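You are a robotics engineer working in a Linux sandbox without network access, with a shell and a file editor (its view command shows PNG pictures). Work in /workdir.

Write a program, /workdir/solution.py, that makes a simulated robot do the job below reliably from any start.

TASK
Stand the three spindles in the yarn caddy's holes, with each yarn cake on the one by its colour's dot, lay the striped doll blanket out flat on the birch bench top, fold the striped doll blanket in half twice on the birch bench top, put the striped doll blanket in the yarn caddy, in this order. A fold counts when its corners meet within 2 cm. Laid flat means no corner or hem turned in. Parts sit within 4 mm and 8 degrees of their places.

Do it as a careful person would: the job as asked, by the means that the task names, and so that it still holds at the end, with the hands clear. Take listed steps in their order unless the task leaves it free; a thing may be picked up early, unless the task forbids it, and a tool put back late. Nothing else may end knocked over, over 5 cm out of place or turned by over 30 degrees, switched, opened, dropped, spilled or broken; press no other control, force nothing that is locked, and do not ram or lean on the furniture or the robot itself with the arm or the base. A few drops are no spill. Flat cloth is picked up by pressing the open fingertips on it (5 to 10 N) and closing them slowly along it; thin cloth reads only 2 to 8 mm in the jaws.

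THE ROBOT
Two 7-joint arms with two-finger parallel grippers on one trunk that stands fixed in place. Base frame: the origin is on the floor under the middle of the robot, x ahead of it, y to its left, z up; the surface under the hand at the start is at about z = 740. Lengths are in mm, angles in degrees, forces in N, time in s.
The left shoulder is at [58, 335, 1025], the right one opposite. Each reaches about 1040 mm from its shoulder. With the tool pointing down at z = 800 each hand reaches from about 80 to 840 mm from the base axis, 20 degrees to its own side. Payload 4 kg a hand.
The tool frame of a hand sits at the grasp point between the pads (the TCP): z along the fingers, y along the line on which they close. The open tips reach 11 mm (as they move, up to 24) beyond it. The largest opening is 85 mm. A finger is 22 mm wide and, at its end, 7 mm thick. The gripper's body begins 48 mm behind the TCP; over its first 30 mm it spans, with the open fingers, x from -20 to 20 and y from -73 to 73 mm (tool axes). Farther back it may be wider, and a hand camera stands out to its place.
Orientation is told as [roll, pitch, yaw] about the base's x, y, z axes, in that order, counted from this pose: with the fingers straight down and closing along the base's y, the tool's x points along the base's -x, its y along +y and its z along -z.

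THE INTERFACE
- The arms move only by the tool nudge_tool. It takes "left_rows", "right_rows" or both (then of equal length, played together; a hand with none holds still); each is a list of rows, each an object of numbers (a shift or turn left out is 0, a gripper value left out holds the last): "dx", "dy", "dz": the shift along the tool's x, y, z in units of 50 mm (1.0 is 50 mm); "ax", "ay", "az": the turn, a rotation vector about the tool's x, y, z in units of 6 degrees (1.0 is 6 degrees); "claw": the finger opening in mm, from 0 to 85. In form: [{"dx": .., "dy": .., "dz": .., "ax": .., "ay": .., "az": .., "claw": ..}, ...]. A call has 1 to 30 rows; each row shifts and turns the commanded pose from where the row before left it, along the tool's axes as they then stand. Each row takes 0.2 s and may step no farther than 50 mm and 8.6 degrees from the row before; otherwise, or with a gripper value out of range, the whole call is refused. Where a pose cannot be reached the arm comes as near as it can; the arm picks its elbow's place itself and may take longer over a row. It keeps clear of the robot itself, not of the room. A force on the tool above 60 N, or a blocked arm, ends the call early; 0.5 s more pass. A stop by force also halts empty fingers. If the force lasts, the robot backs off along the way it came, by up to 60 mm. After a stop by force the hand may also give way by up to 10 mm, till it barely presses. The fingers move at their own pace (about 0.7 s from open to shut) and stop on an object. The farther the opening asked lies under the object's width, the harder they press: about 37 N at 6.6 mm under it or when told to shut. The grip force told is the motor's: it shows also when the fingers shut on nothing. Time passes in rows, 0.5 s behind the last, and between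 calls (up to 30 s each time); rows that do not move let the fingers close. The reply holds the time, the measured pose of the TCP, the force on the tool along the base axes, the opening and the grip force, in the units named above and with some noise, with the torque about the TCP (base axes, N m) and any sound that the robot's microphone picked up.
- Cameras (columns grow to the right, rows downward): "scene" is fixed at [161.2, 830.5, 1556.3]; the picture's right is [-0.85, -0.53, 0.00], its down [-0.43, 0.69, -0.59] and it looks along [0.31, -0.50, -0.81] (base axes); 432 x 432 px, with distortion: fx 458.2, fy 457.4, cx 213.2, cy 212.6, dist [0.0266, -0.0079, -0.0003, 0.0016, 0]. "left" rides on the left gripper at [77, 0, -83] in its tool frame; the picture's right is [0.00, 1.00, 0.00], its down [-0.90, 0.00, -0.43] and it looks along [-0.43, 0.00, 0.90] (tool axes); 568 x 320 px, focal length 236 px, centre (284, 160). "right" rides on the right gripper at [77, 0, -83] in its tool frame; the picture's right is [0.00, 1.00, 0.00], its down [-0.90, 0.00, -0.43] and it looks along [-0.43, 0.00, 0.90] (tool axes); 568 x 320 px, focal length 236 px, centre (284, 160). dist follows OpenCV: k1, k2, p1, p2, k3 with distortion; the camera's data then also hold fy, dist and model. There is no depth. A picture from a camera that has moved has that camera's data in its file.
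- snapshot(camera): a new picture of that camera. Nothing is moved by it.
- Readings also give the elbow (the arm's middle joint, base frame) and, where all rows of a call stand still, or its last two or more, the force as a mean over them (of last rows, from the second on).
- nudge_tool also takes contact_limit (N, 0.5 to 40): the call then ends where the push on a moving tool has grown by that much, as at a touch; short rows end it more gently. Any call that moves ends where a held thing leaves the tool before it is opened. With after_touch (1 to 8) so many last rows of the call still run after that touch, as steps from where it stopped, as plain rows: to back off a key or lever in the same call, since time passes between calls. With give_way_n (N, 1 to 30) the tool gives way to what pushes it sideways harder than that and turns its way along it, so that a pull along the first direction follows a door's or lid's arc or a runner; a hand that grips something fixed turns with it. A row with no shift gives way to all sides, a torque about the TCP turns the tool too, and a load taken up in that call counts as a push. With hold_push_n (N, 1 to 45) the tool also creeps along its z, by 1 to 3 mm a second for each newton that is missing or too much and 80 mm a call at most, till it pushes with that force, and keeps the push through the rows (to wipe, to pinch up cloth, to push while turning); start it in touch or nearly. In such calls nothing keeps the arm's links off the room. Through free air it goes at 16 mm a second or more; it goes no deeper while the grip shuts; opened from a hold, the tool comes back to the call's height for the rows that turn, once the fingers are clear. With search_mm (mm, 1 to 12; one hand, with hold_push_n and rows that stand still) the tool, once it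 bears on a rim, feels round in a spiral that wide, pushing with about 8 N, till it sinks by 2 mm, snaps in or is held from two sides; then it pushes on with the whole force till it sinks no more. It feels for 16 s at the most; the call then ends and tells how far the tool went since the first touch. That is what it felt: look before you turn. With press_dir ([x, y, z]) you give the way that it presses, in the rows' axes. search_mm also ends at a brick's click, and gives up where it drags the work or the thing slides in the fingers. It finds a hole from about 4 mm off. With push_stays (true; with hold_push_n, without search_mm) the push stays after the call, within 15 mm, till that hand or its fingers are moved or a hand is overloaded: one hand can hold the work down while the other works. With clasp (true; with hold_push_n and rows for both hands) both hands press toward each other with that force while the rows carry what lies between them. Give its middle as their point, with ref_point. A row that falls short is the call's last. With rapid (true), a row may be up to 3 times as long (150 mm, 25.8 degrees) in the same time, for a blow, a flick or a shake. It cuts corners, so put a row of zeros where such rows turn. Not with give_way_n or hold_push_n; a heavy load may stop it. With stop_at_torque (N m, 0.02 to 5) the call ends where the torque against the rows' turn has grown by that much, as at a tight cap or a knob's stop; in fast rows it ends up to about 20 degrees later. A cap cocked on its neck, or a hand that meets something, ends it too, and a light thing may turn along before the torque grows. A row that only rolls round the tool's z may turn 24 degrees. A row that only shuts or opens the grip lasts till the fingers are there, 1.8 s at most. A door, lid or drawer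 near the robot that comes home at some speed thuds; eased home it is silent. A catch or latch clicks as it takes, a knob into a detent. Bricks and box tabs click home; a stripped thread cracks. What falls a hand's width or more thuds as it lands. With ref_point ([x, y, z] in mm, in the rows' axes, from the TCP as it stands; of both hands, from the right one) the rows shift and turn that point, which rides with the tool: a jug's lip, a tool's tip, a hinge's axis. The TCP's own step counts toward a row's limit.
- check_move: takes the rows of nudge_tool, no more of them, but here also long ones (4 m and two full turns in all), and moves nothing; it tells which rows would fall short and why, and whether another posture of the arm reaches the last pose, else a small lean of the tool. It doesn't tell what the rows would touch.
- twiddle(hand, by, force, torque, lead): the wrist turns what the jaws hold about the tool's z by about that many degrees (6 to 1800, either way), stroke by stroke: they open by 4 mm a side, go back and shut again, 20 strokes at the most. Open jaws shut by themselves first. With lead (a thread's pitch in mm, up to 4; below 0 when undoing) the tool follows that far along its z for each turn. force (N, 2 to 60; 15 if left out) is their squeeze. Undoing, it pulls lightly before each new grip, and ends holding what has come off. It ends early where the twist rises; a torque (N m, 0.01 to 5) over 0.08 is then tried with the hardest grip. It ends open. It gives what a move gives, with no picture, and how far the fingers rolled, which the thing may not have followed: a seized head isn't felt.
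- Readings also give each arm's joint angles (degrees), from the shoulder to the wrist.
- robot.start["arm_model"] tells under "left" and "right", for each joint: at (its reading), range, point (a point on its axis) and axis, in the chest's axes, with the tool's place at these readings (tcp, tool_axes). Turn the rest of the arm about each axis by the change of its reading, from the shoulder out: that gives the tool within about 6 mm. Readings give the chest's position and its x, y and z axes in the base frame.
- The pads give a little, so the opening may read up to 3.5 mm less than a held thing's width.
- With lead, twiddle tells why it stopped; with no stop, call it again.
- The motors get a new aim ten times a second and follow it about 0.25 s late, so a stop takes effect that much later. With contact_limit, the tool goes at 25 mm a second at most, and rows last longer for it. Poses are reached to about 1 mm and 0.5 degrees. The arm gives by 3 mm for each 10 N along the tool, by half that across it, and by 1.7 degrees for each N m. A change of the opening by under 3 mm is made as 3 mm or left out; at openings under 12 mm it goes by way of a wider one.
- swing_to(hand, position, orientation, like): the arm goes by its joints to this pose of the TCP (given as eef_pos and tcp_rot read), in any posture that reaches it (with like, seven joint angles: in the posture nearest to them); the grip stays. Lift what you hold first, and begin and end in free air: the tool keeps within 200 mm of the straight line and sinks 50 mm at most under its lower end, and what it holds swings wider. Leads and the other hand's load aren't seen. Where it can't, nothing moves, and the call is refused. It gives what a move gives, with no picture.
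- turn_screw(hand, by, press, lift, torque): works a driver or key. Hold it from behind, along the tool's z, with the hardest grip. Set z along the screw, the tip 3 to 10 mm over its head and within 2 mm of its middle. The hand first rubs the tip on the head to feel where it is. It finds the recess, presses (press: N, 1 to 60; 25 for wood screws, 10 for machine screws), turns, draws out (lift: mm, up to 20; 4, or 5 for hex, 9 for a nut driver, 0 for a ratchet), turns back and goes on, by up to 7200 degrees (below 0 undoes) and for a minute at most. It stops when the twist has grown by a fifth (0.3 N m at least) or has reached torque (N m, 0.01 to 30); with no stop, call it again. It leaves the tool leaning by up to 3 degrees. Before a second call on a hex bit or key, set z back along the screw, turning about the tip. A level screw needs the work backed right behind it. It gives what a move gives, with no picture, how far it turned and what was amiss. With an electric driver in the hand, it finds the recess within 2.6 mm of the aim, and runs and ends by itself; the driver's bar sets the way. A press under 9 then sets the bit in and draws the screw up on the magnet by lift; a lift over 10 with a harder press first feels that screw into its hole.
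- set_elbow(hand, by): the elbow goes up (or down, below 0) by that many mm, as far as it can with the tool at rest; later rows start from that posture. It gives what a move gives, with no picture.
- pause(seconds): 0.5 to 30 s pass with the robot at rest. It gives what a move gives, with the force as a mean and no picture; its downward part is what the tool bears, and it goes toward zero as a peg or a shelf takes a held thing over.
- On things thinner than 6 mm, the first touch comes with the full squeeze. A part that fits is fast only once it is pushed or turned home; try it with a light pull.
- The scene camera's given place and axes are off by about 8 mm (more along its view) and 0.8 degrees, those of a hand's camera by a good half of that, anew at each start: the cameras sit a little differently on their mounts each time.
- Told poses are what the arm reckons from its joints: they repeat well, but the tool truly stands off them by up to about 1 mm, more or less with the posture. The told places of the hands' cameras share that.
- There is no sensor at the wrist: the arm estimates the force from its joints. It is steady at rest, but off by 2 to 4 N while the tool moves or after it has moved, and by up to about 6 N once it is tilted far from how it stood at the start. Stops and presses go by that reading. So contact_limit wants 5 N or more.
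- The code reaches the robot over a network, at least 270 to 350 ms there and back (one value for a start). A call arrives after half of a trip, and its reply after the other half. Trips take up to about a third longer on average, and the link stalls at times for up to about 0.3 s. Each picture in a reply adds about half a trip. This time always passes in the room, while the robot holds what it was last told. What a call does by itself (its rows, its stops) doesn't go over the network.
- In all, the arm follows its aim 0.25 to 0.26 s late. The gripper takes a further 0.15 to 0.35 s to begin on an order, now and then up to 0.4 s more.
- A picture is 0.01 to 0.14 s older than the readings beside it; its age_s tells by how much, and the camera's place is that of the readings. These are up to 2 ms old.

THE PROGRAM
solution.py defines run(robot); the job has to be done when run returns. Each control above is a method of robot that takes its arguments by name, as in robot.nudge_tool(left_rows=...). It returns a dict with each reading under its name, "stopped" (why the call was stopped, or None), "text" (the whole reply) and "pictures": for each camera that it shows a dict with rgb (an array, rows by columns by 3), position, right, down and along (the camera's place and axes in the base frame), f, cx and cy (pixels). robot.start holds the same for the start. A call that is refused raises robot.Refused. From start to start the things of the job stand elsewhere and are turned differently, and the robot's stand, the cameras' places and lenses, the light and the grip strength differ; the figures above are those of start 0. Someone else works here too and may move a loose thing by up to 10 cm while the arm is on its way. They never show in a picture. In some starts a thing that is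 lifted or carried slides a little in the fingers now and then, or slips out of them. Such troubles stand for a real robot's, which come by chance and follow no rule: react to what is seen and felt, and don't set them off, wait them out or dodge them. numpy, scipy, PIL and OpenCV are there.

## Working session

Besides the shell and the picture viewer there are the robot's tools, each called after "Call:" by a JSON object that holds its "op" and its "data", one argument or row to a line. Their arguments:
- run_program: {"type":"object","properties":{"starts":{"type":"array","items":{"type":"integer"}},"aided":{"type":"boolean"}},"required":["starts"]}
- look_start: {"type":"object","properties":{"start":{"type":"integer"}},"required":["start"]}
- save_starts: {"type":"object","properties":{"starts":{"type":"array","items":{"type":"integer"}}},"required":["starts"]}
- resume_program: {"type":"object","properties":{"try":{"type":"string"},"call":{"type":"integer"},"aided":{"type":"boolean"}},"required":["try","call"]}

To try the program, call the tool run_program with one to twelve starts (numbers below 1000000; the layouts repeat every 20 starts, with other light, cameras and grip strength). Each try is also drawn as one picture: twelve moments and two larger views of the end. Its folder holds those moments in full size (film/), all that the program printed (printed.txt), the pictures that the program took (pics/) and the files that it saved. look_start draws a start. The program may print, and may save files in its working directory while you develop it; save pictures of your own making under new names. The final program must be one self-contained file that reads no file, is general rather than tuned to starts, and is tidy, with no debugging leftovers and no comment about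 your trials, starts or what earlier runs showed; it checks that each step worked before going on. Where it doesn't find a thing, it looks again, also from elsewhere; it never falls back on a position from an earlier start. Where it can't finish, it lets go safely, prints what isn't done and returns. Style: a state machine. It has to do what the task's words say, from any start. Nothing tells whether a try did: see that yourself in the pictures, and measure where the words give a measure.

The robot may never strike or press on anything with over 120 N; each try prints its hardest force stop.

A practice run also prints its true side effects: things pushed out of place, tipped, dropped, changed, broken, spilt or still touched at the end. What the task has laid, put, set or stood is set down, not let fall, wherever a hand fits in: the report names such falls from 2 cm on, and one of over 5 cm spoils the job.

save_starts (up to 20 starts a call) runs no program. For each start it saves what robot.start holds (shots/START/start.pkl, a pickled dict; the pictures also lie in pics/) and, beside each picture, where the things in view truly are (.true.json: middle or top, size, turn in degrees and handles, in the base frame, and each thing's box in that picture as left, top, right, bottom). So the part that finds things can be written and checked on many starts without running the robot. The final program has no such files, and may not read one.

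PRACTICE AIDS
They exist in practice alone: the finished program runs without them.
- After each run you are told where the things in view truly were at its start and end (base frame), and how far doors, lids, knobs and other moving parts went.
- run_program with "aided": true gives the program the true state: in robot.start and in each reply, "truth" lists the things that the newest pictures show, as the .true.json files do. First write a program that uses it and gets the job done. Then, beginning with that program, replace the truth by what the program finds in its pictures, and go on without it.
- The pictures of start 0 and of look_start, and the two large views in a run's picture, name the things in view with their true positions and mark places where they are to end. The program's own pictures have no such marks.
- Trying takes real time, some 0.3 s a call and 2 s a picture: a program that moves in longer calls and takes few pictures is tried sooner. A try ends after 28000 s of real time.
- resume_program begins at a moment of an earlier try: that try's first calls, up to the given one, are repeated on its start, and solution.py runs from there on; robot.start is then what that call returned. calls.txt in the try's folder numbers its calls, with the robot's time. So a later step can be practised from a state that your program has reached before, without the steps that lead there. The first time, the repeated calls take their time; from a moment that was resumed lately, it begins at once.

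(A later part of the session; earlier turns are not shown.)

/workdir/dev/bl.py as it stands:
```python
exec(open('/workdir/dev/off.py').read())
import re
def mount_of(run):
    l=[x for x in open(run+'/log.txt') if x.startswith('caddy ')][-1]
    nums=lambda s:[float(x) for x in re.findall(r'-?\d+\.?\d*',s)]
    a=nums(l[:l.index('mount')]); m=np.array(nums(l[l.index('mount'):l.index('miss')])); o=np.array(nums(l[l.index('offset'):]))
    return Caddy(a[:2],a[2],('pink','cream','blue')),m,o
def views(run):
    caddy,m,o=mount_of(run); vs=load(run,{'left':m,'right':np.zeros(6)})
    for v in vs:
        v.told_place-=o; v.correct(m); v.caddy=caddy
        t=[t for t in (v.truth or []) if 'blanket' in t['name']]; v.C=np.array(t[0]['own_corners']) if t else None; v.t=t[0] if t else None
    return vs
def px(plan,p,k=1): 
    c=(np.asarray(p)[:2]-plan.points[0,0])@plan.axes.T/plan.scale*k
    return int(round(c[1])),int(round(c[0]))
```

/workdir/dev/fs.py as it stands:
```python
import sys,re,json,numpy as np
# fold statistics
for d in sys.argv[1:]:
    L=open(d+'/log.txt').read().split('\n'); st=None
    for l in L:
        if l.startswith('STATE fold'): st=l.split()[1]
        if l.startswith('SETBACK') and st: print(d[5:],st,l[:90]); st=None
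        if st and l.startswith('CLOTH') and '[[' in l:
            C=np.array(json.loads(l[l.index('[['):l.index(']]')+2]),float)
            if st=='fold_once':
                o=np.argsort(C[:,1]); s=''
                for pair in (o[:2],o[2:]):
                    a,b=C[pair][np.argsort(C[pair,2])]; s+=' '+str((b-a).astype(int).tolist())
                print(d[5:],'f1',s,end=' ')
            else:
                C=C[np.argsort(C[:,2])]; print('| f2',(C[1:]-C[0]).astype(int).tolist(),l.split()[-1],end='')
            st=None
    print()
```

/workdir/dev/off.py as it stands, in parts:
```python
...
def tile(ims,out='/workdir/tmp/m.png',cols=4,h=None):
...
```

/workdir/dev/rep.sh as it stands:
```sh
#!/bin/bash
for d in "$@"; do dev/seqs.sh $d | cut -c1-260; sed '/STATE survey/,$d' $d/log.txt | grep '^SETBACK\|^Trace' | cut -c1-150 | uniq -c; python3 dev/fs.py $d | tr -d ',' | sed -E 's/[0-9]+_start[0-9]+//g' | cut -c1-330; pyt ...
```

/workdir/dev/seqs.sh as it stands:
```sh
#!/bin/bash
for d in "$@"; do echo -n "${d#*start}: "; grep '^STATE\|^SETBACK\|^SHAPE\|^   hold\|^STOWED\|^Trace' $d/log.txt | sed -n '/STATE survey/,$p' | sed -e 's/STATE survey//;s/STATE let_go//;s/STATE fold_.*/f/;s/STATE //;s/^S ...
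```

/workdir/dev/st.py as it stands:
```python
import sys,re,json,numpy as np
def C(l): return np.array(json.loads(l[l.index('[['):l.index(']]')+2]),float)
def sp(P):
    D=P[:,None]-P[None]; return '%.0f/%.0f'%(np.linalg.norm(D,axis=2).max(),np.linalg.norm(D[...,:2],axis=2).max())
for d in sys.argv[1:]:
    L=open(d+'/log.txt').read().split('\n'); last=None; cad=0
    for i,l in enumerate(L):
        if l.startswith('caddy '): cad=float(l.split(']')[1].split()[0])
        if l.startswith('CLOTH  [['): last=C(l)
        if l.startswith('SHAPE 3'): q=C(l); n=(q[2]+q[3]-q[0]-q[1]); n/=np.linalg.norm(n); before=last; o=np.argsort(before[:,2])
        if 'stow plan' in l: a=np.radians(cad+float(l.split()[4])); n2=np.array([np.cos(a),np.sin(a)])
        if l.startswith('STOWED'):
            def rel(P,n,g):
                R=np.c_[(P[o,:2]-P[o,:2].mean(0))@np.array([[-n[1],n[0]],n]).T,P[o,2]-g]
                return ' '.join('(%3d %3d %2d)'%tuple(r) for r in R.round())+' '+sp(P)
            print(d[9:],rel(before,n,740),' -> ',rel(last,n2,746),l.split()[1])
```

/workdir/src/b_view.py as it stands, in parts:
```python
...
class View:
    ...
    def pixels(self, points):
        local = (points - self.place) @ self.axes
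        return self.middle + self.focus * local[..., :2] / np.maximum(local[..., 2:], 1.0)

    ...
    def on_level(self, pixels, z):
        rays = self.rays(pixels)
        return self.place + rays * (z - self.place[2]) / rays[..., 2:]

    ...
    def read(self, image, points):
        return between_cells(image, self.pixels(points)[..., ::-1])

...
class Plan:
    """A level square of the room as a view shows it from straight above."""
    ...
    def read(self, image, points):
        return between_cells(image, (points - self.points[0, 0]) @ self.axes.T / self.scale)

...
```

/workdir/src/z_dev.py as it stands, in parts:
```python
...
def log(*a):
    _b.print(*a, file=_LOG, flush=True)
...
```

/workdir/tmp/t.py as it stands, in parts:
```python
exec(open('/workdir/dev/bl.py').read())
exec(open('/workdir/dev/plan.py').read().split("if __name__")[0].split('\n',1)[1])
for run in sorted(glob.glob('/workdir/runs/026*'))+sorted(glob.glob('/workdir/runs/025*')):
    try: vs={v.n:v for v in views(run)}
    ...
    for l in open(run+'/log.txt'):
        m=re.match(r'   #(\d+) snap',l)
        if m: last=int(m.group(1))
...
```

```bash
cd /workdir; sed -i 's/python3 dev\/st.py $d 2>\/dev\/null | cut -c9-/python3 dev\/st.py $d 2>\/dev\/null | cut -c9- | uniq/' dev/rep.sh; python3 dev/f1.py runs/047* | cut -c1-190; grep -c . /dev/null; grep -h 'trail' runs/047*/log.txt | sort | uniq -c; cat > dev/fv.py <<'EOF'
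exec(open('/workdir/dev/bl.py').read())
# usage: fv.py STATE run[:k]...  views after the k-th time of a state
ims=[]
for a in sys.argv[2:]:
    r,*k=a.split(':'); k=int(k[0]) if k else 0
    run='/workdir/runs/'+r; vs={v.n:v for v in views(run)}; st=None; got=[]
    for l in open(run+'/log.txt'):
        m=re.match(r'   #(\d+) snap',l)
        if m: last=int(m.group(1))
        if l.startswith('STATE') and 'survey' not in l: st=l.split()[1]
        if l.startswith('survey') and st==sys.argv[1]: got.append((last,[float(x) for x in re.findall(r'-?\d+\.?\d*',l[:l.index(']')])])); st=None
    n,c=got[k]; v=vs[n]
    p=Plan(v,np.array(c),752,175,1.0); im=p.rgb.astype(np.uint8).copy()
    for j,q in enumerate(v.C): cv2.circle(im,px(p,v.on_level(v.pixels(q),752)),2,(0,255,0) if j<2 else (0,0,0),-1)
    im=im[::-1,::-1].copy(); cv2.putText(im,a[9:]+' #%d'%n,(3,12),0,.45,(255,255,255)); ims.append(im)
tile(ims,cols=4)
EOF
python3 dev/fv.py fold_once 047_start225:0 047_start225:1 047_start228:0 047_start222:3 047_start230:0 047_start230:1 047_start230:3 047_start223:0
```

```text
047220  | r off    0   -1  seen near -3 far -3 z 3 3 moved 1 open 5.2 2N 4.8 | l off   -1   -4  seen near -2 far -3 z 9 3 moved 0 open 6.0 2N 4.4
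047220  | r off    2   -7  seen near -2 far  0 z 4 3 moved 0 open 5.6 4N 5.2 | l off   -5   -8  seen near -3 far -4 z 14 3 moved -1 open 5.2 3N 4.8
047221  | r off    3    2  seen near -2 far  0 z 3 3 moved 0 open 5.1 3N 4.9 | l off   -2   -2  seen near  1 far -1 z 3 3 moved 3 open 5.7 3N 5.1
047222  | r off    0   -4  seen near -3 far -2 z 3 3 moved 1 open 4.0 4N 4.0 | l off    0   -5  seen near  1 far  3 z 5 3 moved 2 open 5.5 3N 5.5
047222  | r off    3    4  seen near -1 far  0 z 3 6 moved 3 open 4.8 3N 2.5 | l off    6    2  seen near  0 far  1 z 3 5 moved 2 open 3.5 2N 3.5
047222  | r off    1    4  seen near  0 far -4 z 3 3 moved 4 open 5.5 2N 5.2 | l off    1   -2  seen near  0 far  1 z 3 3 moved 1 open 4.5 1N 4.5
047222  | r off   81   -3  seen near -1 far  0 z 5 3 moved 2 open 4.8 4N 4.5 | l off   67   -7  seen near  4 far -1 z 3 3 moved 3 open 4.8 1N 4.8
047222  | r off    1   -4  seen near -4 far  2 z 3 3 moved 1 open 4.0 5N 4.0 | l off   -7   -6  seen near  0 far -1 z 3 4 moved 3 open 4.8 3N 4.8
047223  | r off   -1   -8  seen near -1 far  1 z 4 3 moved 2 open 6.8 6N 6.1 | l off  -13  -10  seen near -1 far -2 z 3 6 moved 7 open 4.3 2N 4.3
047224  | r off    1   -2  seen near  1 far  1 z 3 3 moved 5 open 5.2 6N 4.7 | l off   -7   -7  seen near  2 far  5 z 6 5 moved 3 open 3.9 5N 3.9
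047225  | r off   68    1  seen near  1 far -1 z 3 3 moved 3 open 4.0 3N 4.0 | l off   64   -7  seen near  2 far  2 z 3 3 moved 1 open 6.0 6N 6.0
047225  | r off   87   -2  seen near  3 far  2 z 3 5 moved 3 open 5.2 6N 2.8 | l off   63   -4  seen near  3 far  3 z 3 3 moved 3 open 4.8 4N 4.8
047225  | r off    5   -7  seen near  3 far  0 z 3 3 moved 2 open 6.0 7N 3.6 | l off   -5   -9  seen near  2 far -1 z 3 3 moved 2 open 3.6 1N 3.6
047226  | r off    2   -5  seen near -1 far  1 z 4 3 moved 3 open 5.9 3N 5.6 | l off  -11   -8  seen near  1 far  2 z 3 3 moved 4 open 5.6 4N 5.6
047227  | r off    2   -5  seen near  2 far  0 z 3 3 moved 4 open 5.2 3N 5.2 | l off   -5   -8  seen near  1 far  2 z 4 4 moved 4 open 6.5 3N 4.5
047228  | r off   71   -4  seen near  1 far  0 z 3 3 moved 3 open 4.3 6N 3.6 | l off   76   -5  seen near  0 far  0 z 6 3 moved 3 open 4.7 7N 4.3
047228  | r off    0   -1  seen near  1 far  1 z 3 3 moved 4 open 5.8 4N 4.7 | l off   -1   -5  seen near  0 far  0 z 3 6 moved 4 open 2.9 8N 2.5
047230  | r off   -1  -10  seen near  1 far  3 z 3 3 moved -1 open 5.2 3N 5.2 | l off  -22  -15  seen near -2 far -2 z 6 3 moved 6 open 6.5 4N 4.3
047230  | r off    7   -9  seen near  0 far  0 z 3 3 moved 3 open 5.6 2N 5.2 | l off  -11  -16  seen near -3 far -3 z 3 4 moved 2 open 4.9 4N 4.0
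047230  | r off   -1  -11  seen near  1 far  3 z 3 3 moved 5 open 4.0 3N 4.0 | l off  -15  -15  seen near -2 far -3 z 3 3 moved 4 open 6.5 3N 5.9
047230  | r off    6  -11  seen near  2 far  2 z 3 3 moved 4 open 5.6 4N 5.6 | l off  -12  -14  seen near -3 far -3 z 3 3 moved 3 open 4.0 4N 4.0
047230  | r off    8   -9  seen near  1 far  4 z 3 3 moved 2 open 4.0 4N 3.6 | l off   -8  -12  seen near -2 far -4 z 3 3 moved 4 open 4.3 4N 4.0
047231  | r off    1   -3  seen near  1 far  0 z 3 3 moved 5 open 5.3 3N 5.3 | l off   -1   -6  seen near -1 far  3 z 5 3 moved 3 open 5.3 4N 4.8
0
     41    trail 1
```

View /workdir/tmp/m.png

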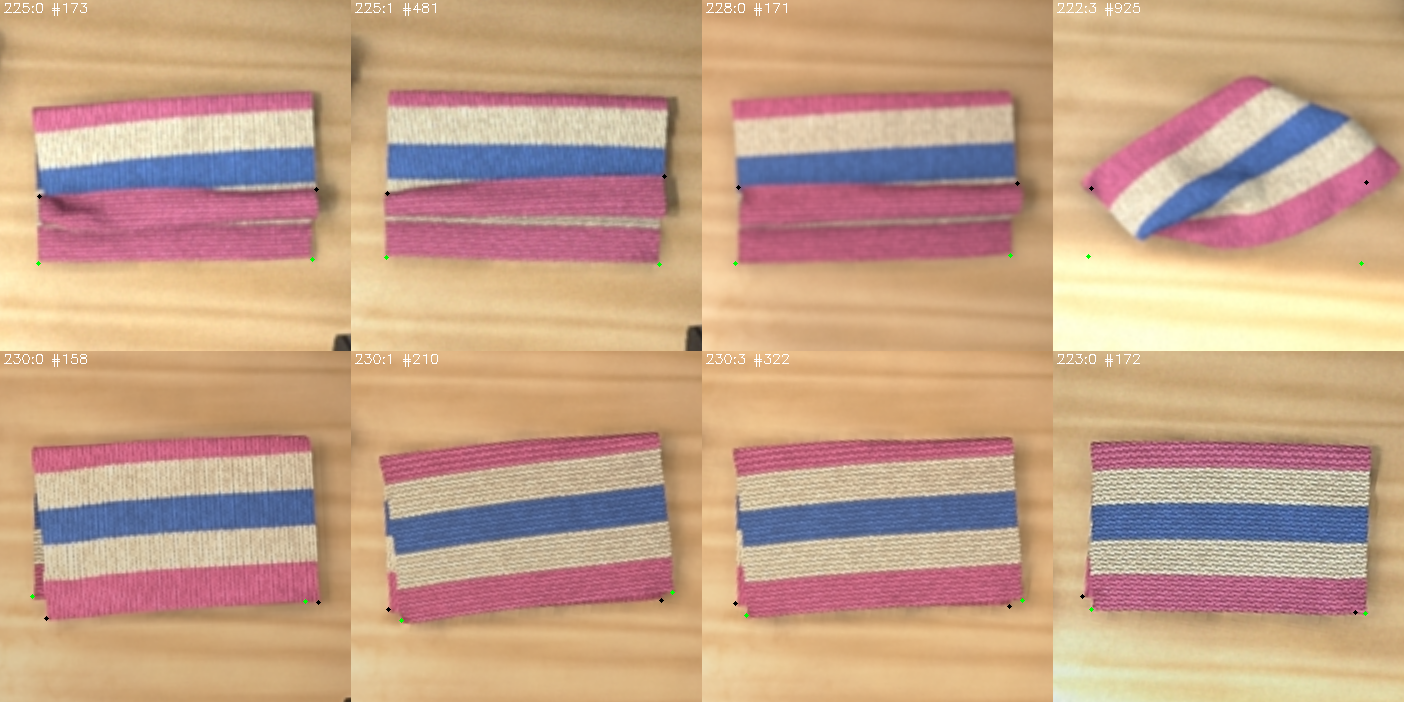

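```bash
cd /workdir; wc -l src/*.py; cat src/a_core.py src/g_job.py
```

```text
  363 src/a_core.py
  270 src/b_view.py
  134 src/c_parts.py
  341 src/d_caddy.py
  132 src/e_cloth.py
  345 src/f_blanket.py
   37 src/g_job.py
   47 src/z_dev.py
 1669 total
"""Set up the yarn caddy, then spread, fold and stow the doll blanket.

Lengths are in mm and angles in degrees, in the robot's base frame.  A pose is
[x, y, z, heading, tilt, roll]: the heading is the side on which the hand's camera
sits, the tilt swings the fingers from straight down toward the heading, and the
roll swings them to the left of it.
"""
import contextlib
import functools
import itertools
import math

import cv2
import numpy as np
from scipy import ndimage
from scipy.optimize import least_squares
from scipy.spatial.transform import Rotation

HANDS = ('left', 'right')
BENCH = 740.0
SHORT = 'out of reach'
UP = np.array([0.0, 0.0, 1.0])
FINGERS_DOWN = np.diag([1.0, -1.0, -1.0])
TOLD_ZERO = np.diag([-1.0, 1.0, -1.0])
WRIST_BEHIND_TCP = 310.0
WALL_MARGIN = 85.0
CAMERA_PLACE = np.array([77.0, 0.0, -83.0])
CAMERA_AXES = np.array([[0.0, 1.0, 0.0], [-0.9026, 0.0, -0.4305], [-0.4305, 0.0, 0.9026]]).T
# A hand as a set of balls: place in the tool's frame, and radius.
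HAND_BALLS = np.array([(0, 0, -260, 46), (0, 0, -210, 46), (0, 0, -160, 46), (50, 0, -142, 36), (-8, 0, -105, 46),
                       (72, 0, -95, 28), (0, 45, -60, 25), (0, -45, -60, 25), (0, 0, -55, 28), (0, 0, 0, 20)], float)


class Setback(Exception):
    """A step has not worked; the job looks again and goes on from what it finds."""


# ---------------------------------------------------------------- geometry

def norm(vector):
    return float(np.linalg.norm(vector))


def unit(vector):
    return np.asarray(vector, float) / norm(vector)


def toward(angle):
    return np.array([math.cos(math.radians(angle)), math.sin(math.radians(angle))])


def bearing(vector):
    return math.degrees(math.atan2(vector[1], vector[0]))


def left_of(vector):
    return np.array([-vector[1], vector[0]])


def wrap(angle):
    return (angle + 180.0) % 360.0 - 180.0


def at(point, z):
    return np.array([point[0], point[1], z], float)


def pose(place, heading, tilt=0.0, roll=0.0):
    return np.array([*place, heading, tilt, roll], float)


def shifted(old, by):
    return old + np.r_[by, 0.0, 0.0, 0.0]


def at_height(old, z):
    return np.r_[old[:2], z, old[3:]]


def axes_of(tool):
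    return Rotation.from_euler('ZXY', [tool[3], tool[5], -tool[4]], degrees=True).as_matrix() @ FINGERS_DOWN


def pose_from(place, axes):
    heading, roll, tilt = Rotation.from_matrix(axes @ FINGERS_DOWN).as_euler('ZXY', degrees=True)
    return pose(place, heading, -tilt, roll)


def holding(offset, place, heading, tilt=0.0, roll=0.0):
    """The pose that brings a point, given in the tool's frame, to a place."""
    turned = pose(place, heading, tilt, roll)
    return shifted(turned, -axes_of(turned) @ offset)


def tip_reach(opening):
    """How far the fingertips stand beyond the TCP."""
    return float(np.interp(opening, [0, 20, 40, 50, 60, 70, 85], [24, 23.7, 22, 20.5, 18.5, 16, 11]))


def gap_to_segment(points, start, end):
    along = end - start
    share = np.clip((points - start) @ along / max(along @ along, 1e-9), 0, 1)
    return np.linalg.norm(points - start - share[..., None] * along, axis=-1)


def hand_clearance(tool, opening, points):
    """The least distance from the hand, taken as a set of boxes, to some points; below zero where it covers one."""
    inner, tip = opening / 2, tip_reach(opening)
    boxes = np.array([(-11, 11, inner, inner + 9, tip - 38, tip),          # pads
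                      (-17, 17, inner, inner + 34, tip - 65, tip - 38),    # knuckles
                      (-20, 20, 0, 68, -85, -42),                          # links
                      (-53, 40, 0, 30, -125, -75),                         # palm
                      (40, 98, 0, 18, -115, -74),                          # camera
                      (-42, 82, 0, 46, -170, -115),
                      (-46, 46, 0, 46, -330, -170)], float)                # wrist
    local = (points - tool[:3]) @ axes_of(tool)
    local[:, 1] = abs(local[:, 1])
    outside = np.maximum(boxes[:, None, 0::2] - local, local - boxes[:, None, 1::2])
    return float((np.linalg.norm(np.maximum(outside, 0), axis=-1) + np.minimum(outside.max(-1), 0)).min())


# ---------------------------------------------------------------- the arms

class Chain:
    """Kinematics of one arm, from the model that the robot tells."""

    def __init__(self, model, chest):
        self.at = np.array(model['at'], float)
        self.low, self.high = np.array(model['range'], float).T
        self.point = np.array(model['point'], float) + chest
        self.axis = np.array([unit(axis) for axis in model['axis']])
        self.cross = [np.cross(np.eye(3), axis) for axis in self.axis]
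        self.tcp = np.array(model['tcp'], float) + chest
        self.tool = np.array(model['tool_axes'], float).T
        self.base = self.point[0, :2]
        self.wall = math.inf

    def forward(self, joints):
        turn, shift = np.eye(3), np.zeros(3)
        points, axes = [], []
        for point, axis, cross, angle in zip(self.point, self.axis, self.cross, np.radians(joints - self.at)):
            points.append(turn @ point + shift)
            axes.append(turn @ axis)
            own = np.eye(3) + math.sin(angle) * cross + (1 - math.cos(angle)) * cross @ cross
            shift = shift + turn @ (point - own @ point)
            turn = turn @ own
        return turn @ self.tcp + shift, turn @ self.tool, np.array(points), np.array(axes)

    def wrist(self, tool):
        """Where the wrist stands, seen from above and from the arm's base."""
        return (tool[:3] - WRIST_BEHIND_TCP * axes_of(tool)[:, 2])[:2] - self.base

    def twist(self, tool):
        """The heading counted from straight outward; the last joint ends near half a turn."""
        return tool[3] - bearing(self.wrist(tool))

    def off_wall(self, tool):
        """What hand and wrist have to spare toward the wall on the left."""
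        return self.wall - WALL_MARGIN - max(tool[1], self.base[1] + self.wrist(tool)[1])

    def solve(self, tool):
        """Joint angles for a pose, with the elbow high and clear of the limits; None if there are none."""
        wanted = axes_of(tool)
        mirror = math.copysign(1, self.base[1])
        joints = np.array([-mirror * bearing(self.wrist(tool)), 25, 0, 95, 0, 60, -mirror * wrap(self.twist(tool))])
        joints = np.clip(joints, self.low + 10, self.high - 10)
        for count in range(40):
            place, now, points, axes = self.forward(joints)
            error = np.r_[(tool[:3] - place) / 300, Rotation.from_matrix(wanted @ now.T).as_rotvec()]
            jacobian = np.vstack([np.cross(axes, place - points).T / 300, axes.T])
            inverse = jacobian.T @ np.linalg.inv(jacobian @ jacobian.T + 1e-3 * np.eye(6))
            step = inverse @ error
            if count < 32:
                wish = 0.6 * (np.maximum(self.low + 15 - joints, 0) - np.maximum(joints - self.high + 15, 0))
                wish[2] -= 0.5 * joints[2]
                step += (np.eye(7) - inverse @ jacobian) @ np.radians(wish)
            step *= min(1, 0.5 / (np.abs(step).max() + 1e-9))
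            joints = np.clip(joints + np.degrees(step), self.low, self.high)
            if np.abs(step).max() < 5e-3 and np.abs(error).max() < 3e-3:
                break
        return joints if np.abs(error).max() < 5e-3 else None

    def ease(self, tool):
        """Degrees to spare at the tightest joint; below zero where the pose is out of reach."""
        joints = self.solve(tool) if self.off_wall(tool) > 0 else None
        if joints is None:
            return -30.0
        spare = np.minimum(joints - self.low, self.high - joints)
        spare[3] = min(spare[3], joints[3] - 15)
        spare[5] = min(spare[5], joints[5] - 5)
        return float(min(spare.min(), 40 - abs(joints[2]) / 2))

    def balls(self, tool):
        """The arm in a pose that it reaches, as a set of balls: place and radius."""
        points = self.forward(self.solve(tool))[2]
        links = np.vstack([np.linspace(points[1], points[3], 9), np.linspace(points[3], points[5], 8)])
        return np.vstack([np.c_[links, np.full(len(links), 52.0)],
                          np.c_[tool[:3] + HAND_BALLS[:, :3] @ axes_of(tool).T, HAND_BALLS[:, 3]]])


class Body:
    """Moves the hands by absolute poses and keeps the newest reading."""

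    def __init__(self, robot):
        self.robot = robot
        self.reading = robot.start
        chest = np.array(robot.start['chest position'], float)
        self.chain = {hand: Chain(robot.start['arm_model'][hand], chest) for hand in HANDS}
        self.aim = {hand: self.unwound(hand, self.measured(hand)) for hand in HANDS}

    def told(self, hand, name):
        return np.array(self.reading[f'{hand}_{name}'], float)

    def opening(self, hand):
        return float(self.told(hand, 'opening'))

    def measured(self, hand):
        axes = Rotation.from_euler('xyz', self.told(hand, 'tcp_rot'), degrees=True).as_matrix() @ TOLD_ZERO
        return pose_from(self.told(hand, 'eef_pos'), axes)

    def unwound(self, hand, tool):
        """The same pose, its heading counted so that the wrist need not pass its end."""
        twist = self.chain[hand].twist(tool)
        return tool + np.array([0, 0, 0, wrap(twist) - twist, 0, 0])

    def follow(self, hand):
        """Take the measured pose as the commanded one."""
        now = self.measured(hand)
        now[3] = self.aim[hand][3] + wrap(now[3] - self.aim[hand][3])
        self.aim[hand] = now

    def move(self, ways, pace=40.0, **options):
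        """Lead hands through lists of poses, each with an opening as its seventh number if that changes.

        Returns why the robot stopped early, or None.
        """
        rows = {hand: [] for hand in ways}
        for stops in zip(*ways.values()):
            legs = {}
            for hand, stop in zip(ways, stops):
                legs[hand] = np.array(stop[:6]) - self.aim[hand]
                legs[hand][3] = wrap(legs[hand][3])
            count = max(1, *(math.ceil(max(norm(leg[:3]) / pace, abs(leg[3:]).sum() / 8.4)) for leg in legs.values()))
            for (hand, leg), stop in zip(legs.items(), stops):
                for _ in range(count):
                    rows[hand].append(row_between(self.aim[hand], self.aim[hand] + leg / count, *stop[6:]))
                    self.aim[hand] = self.aim[hand] + leg / count
        stopped = None
        for first in range(0, len(rows[hand]), 30):
            self.reading = self.robot.nudge_tool(**{f'{hand}_rows': rows[hand][first:first + 30] for hand in ways},
                                                 **options)
            stopped = self.reading['stopped'] or (SHORT if SHORT in self.reading['text'] else None)
            if stopped:
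                for hand in ways:
                    self.follow(hand)
                break
        return stopped

    def can_follow(self, ways):
        """Whether the hands can go through lists of poses together, clear of their joints' ends and of each other."""
        for hand, way in ways.items():
            twists = np.array([self.chain[hand].twist(stop) for stop in way])
            twists = wrap(twists[0]) + np.r_[0, np.cumsum(wrap(np.diff(twists)))]
            if abs(twists).max() > 168 or any(self.chain[hand].ease(stop) < 4 for stop in way):
                return False
        for stops in zip(*ways.values()) if len(ways) > 1 else ():
            one, other = (self.chain[hand].balls(stop) for hand, stop in zip(ways, stops))
            if (np.linalg.norm(one[:, None, :3] - other[:, :3], axis=-1) - one[:, 3:] - other[:, 3]).min() < 15:
                return False
        return True

    def go(self, hand, *stops, **options):
        """Move one hand through free air."""
        self.go_both({hand: stops}, **options)

    def go_both(self, ways, **options):
        stopped = self.move(ways, **options)
        if stopped:
            raise Setback(f'a move ended early: {stopped}')

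    def grip(self, opening, *hands):
        self.move({hand: [np.r_[self.aim[hand], opening]] for hand in hands})

    def route(self, hand, goal, height):
        """A way up to a height, round the arm's base and the wrist's end, and down to the goal."""
        chain, start = self.chain[hand], self.aim[hand]
        twists = chain.twist(start), wrap(chain.twist(goal))
        turn = twists[1] - twists[0]
        if abs(twists[1]) > 172 and abs(turn) > 180:
            turn = wrap(turn)
        ends = [np.array([norm(chain.wrist(tool)), bearing(chain.wrist(tool)), max(tool[2], height), *tool[4:6]])
                for tool in (start, goal)]
        count = max(1, math.ceil(max(norm(goal[:2] - start[:2]) / 80, abs(turn) / 15, abs(goal[4] - start[4]) / 15)))
        way = [at_height(start, height)] if start[2] < height else []
        for share in np.linspace(0, 1, count + 1)[1:]:
            radius, side, z, tilt, roll = ends[0] + share * (ends[1] - ends[0])
            tool = pose([0, 0, z], side + twists[0] + share * turn, tilt, roll)
            tool[:2] = chain.base + radius * toward(side) + WRIST_BEHIND_TCP * axes_of(tool)[:2, 2]
            tool[1] += min(0, chain.off_wall(tool))
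            way.append(tool)
        return way + ([goal[:6]] if goal[2] < height else [])

    def travel(self, hand, goal, height=900.0, opening=None, pace=40.0):
        """Cross the bench at a height; where the arm gets stuck on the way, it goes by its joints instead."""
        way = self.route(hand, goal, height)
        stopped = self.move({hand: way if opening is None else [np.r_[stop, opening] for stop in way]}, pace)
        if stopped == SHORT:
            self.move({hand: [at_height(self.aim[hand], max(self.aim[hand][2], height + 60))]})
            self.swing(hand, at_height(goal, max(goal[2], height + 60)))
            self.go(hand, goal)
        elif stopped:
            raise Setback(f'a move ended early: {stopped}')
        self.raise_elbow(hand)

    def swing(self, hand, goal):
        joints = self.chain[hand].solve(goal)
        if joints is None:
            raise Setback('a pose is out of reach')
        turn = Rotation.from_matrix(axes_of(goal) @ TOLD_ZERO).as_euler('xyz', degrees=True)
        try:
            self.reading = self.robot.swing_to(hand=hand, position=goal[:3].tolist(), orientation=turn.tolist(),
                                               like=joints.tolist())
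        except self.robot.Refused as refusal:
            raise Setback(f'the arm finds no way: {refusal}')
        self.aim[hand] = self.unwound(hand, self.measured(hand) if self.reading['stopped'] else goal)

    def raise_elbow(self, hand, play=60.0):
        """Bring an elbow that has drifted aside back up."""
        joints = self.chain[hand].solve(self.aim[hand])
        if joints is not None:
            rise = self.chain[hand].forward(joints)[2][3, 2] - self.told(hand, 'elbow')[2]
            if rise > play:
                self.reading = self.robot.set_elbow(hand=hand, by=float(rise + 10))

    def park(self, hand):
        """Bring a hand up in front of its own arm's base, out of the other's way."""
        place = at(self.chain[hand].base + [270, 0], 1080)
        if norm(self.aim[hand][:3] - place) > 20:
            self.travel(hand, pose(place, 0), opening=85)

    def rise(self, hand, by):
        self.move({hand: [shifted(self.aim[hand], by * UP)]})

    def feel_in(self, hand, direction):
        """Press what is held on a rim and feel round till it sinks."""
        press = (direction @ axes_of(self.aim[hand])).tolist()
        self.reading = self.robot.nudge_tool(**{f'{hand}_rows': [{}] * 5}, hold_push_n=10, search_mm=5, press_dir=press)
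        self.follow(hand)

    def settle(self, hand, goal):
        """Take out what the arm has missed of a pose."""
        self.follow(hand)
        self.go(hand, goal)


def row_between(start, end, opening=None):
    axes = axes_of(start)
    shift = axes.T @ (end[:3] - start[:3]) / 50
    turn = Rotation.from_matrix(axes.T @ axes_of(end)).as_rotvec(degrees=True) / 6
    row = dict(zip(('dx', 'dy', 'dz', 'ax', 'ay', 'az'), np.r_[shift, turn].tolist()))
    return row if opening is None else dict(row, claw=float(opening))


# ---------------------------------------------------------------- the job

MOST_STATES = 120


def carry_out(work):
    """The state machine: each state returns the next, or None once the work is done.  Returns whether it is."""
    state = work.start
    for _ in range(MOST_STATES):
        log('STATE', getattr(state, 'func', state).__name__)  #DBG
        try:
            state = state()
        except Setback as setback:
            log('SETBACK', setback)  #DBG
            print(f'Setback: {setback}')
            state = work.let_go
        if state is None:
            return True
    with contextlib.suppress(Setback):
        work.let_go()
    return False


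def run(robot):
    body = Body(robot)
    eyes = Eyes(body)
    caddy_work = CaddyWork(body, eyes)
    blanket_work = BlanketWork(body, eyes, caddy_work)
    # The caddy comes once more at the end, to see that its parts are still in place.
    for work in (caddy_work, blanket_work, caddy_work):
        if not carry_out(work):
            break
    for hand in HANDS:
        with contextlib.suppress(Setback):
            body.park(hand)
    undone = caddy_work.undone() + blanket_work.undone()
    print(f'Not done: {"; ".join(undone)}.' if undone else 'The job is done.')
```

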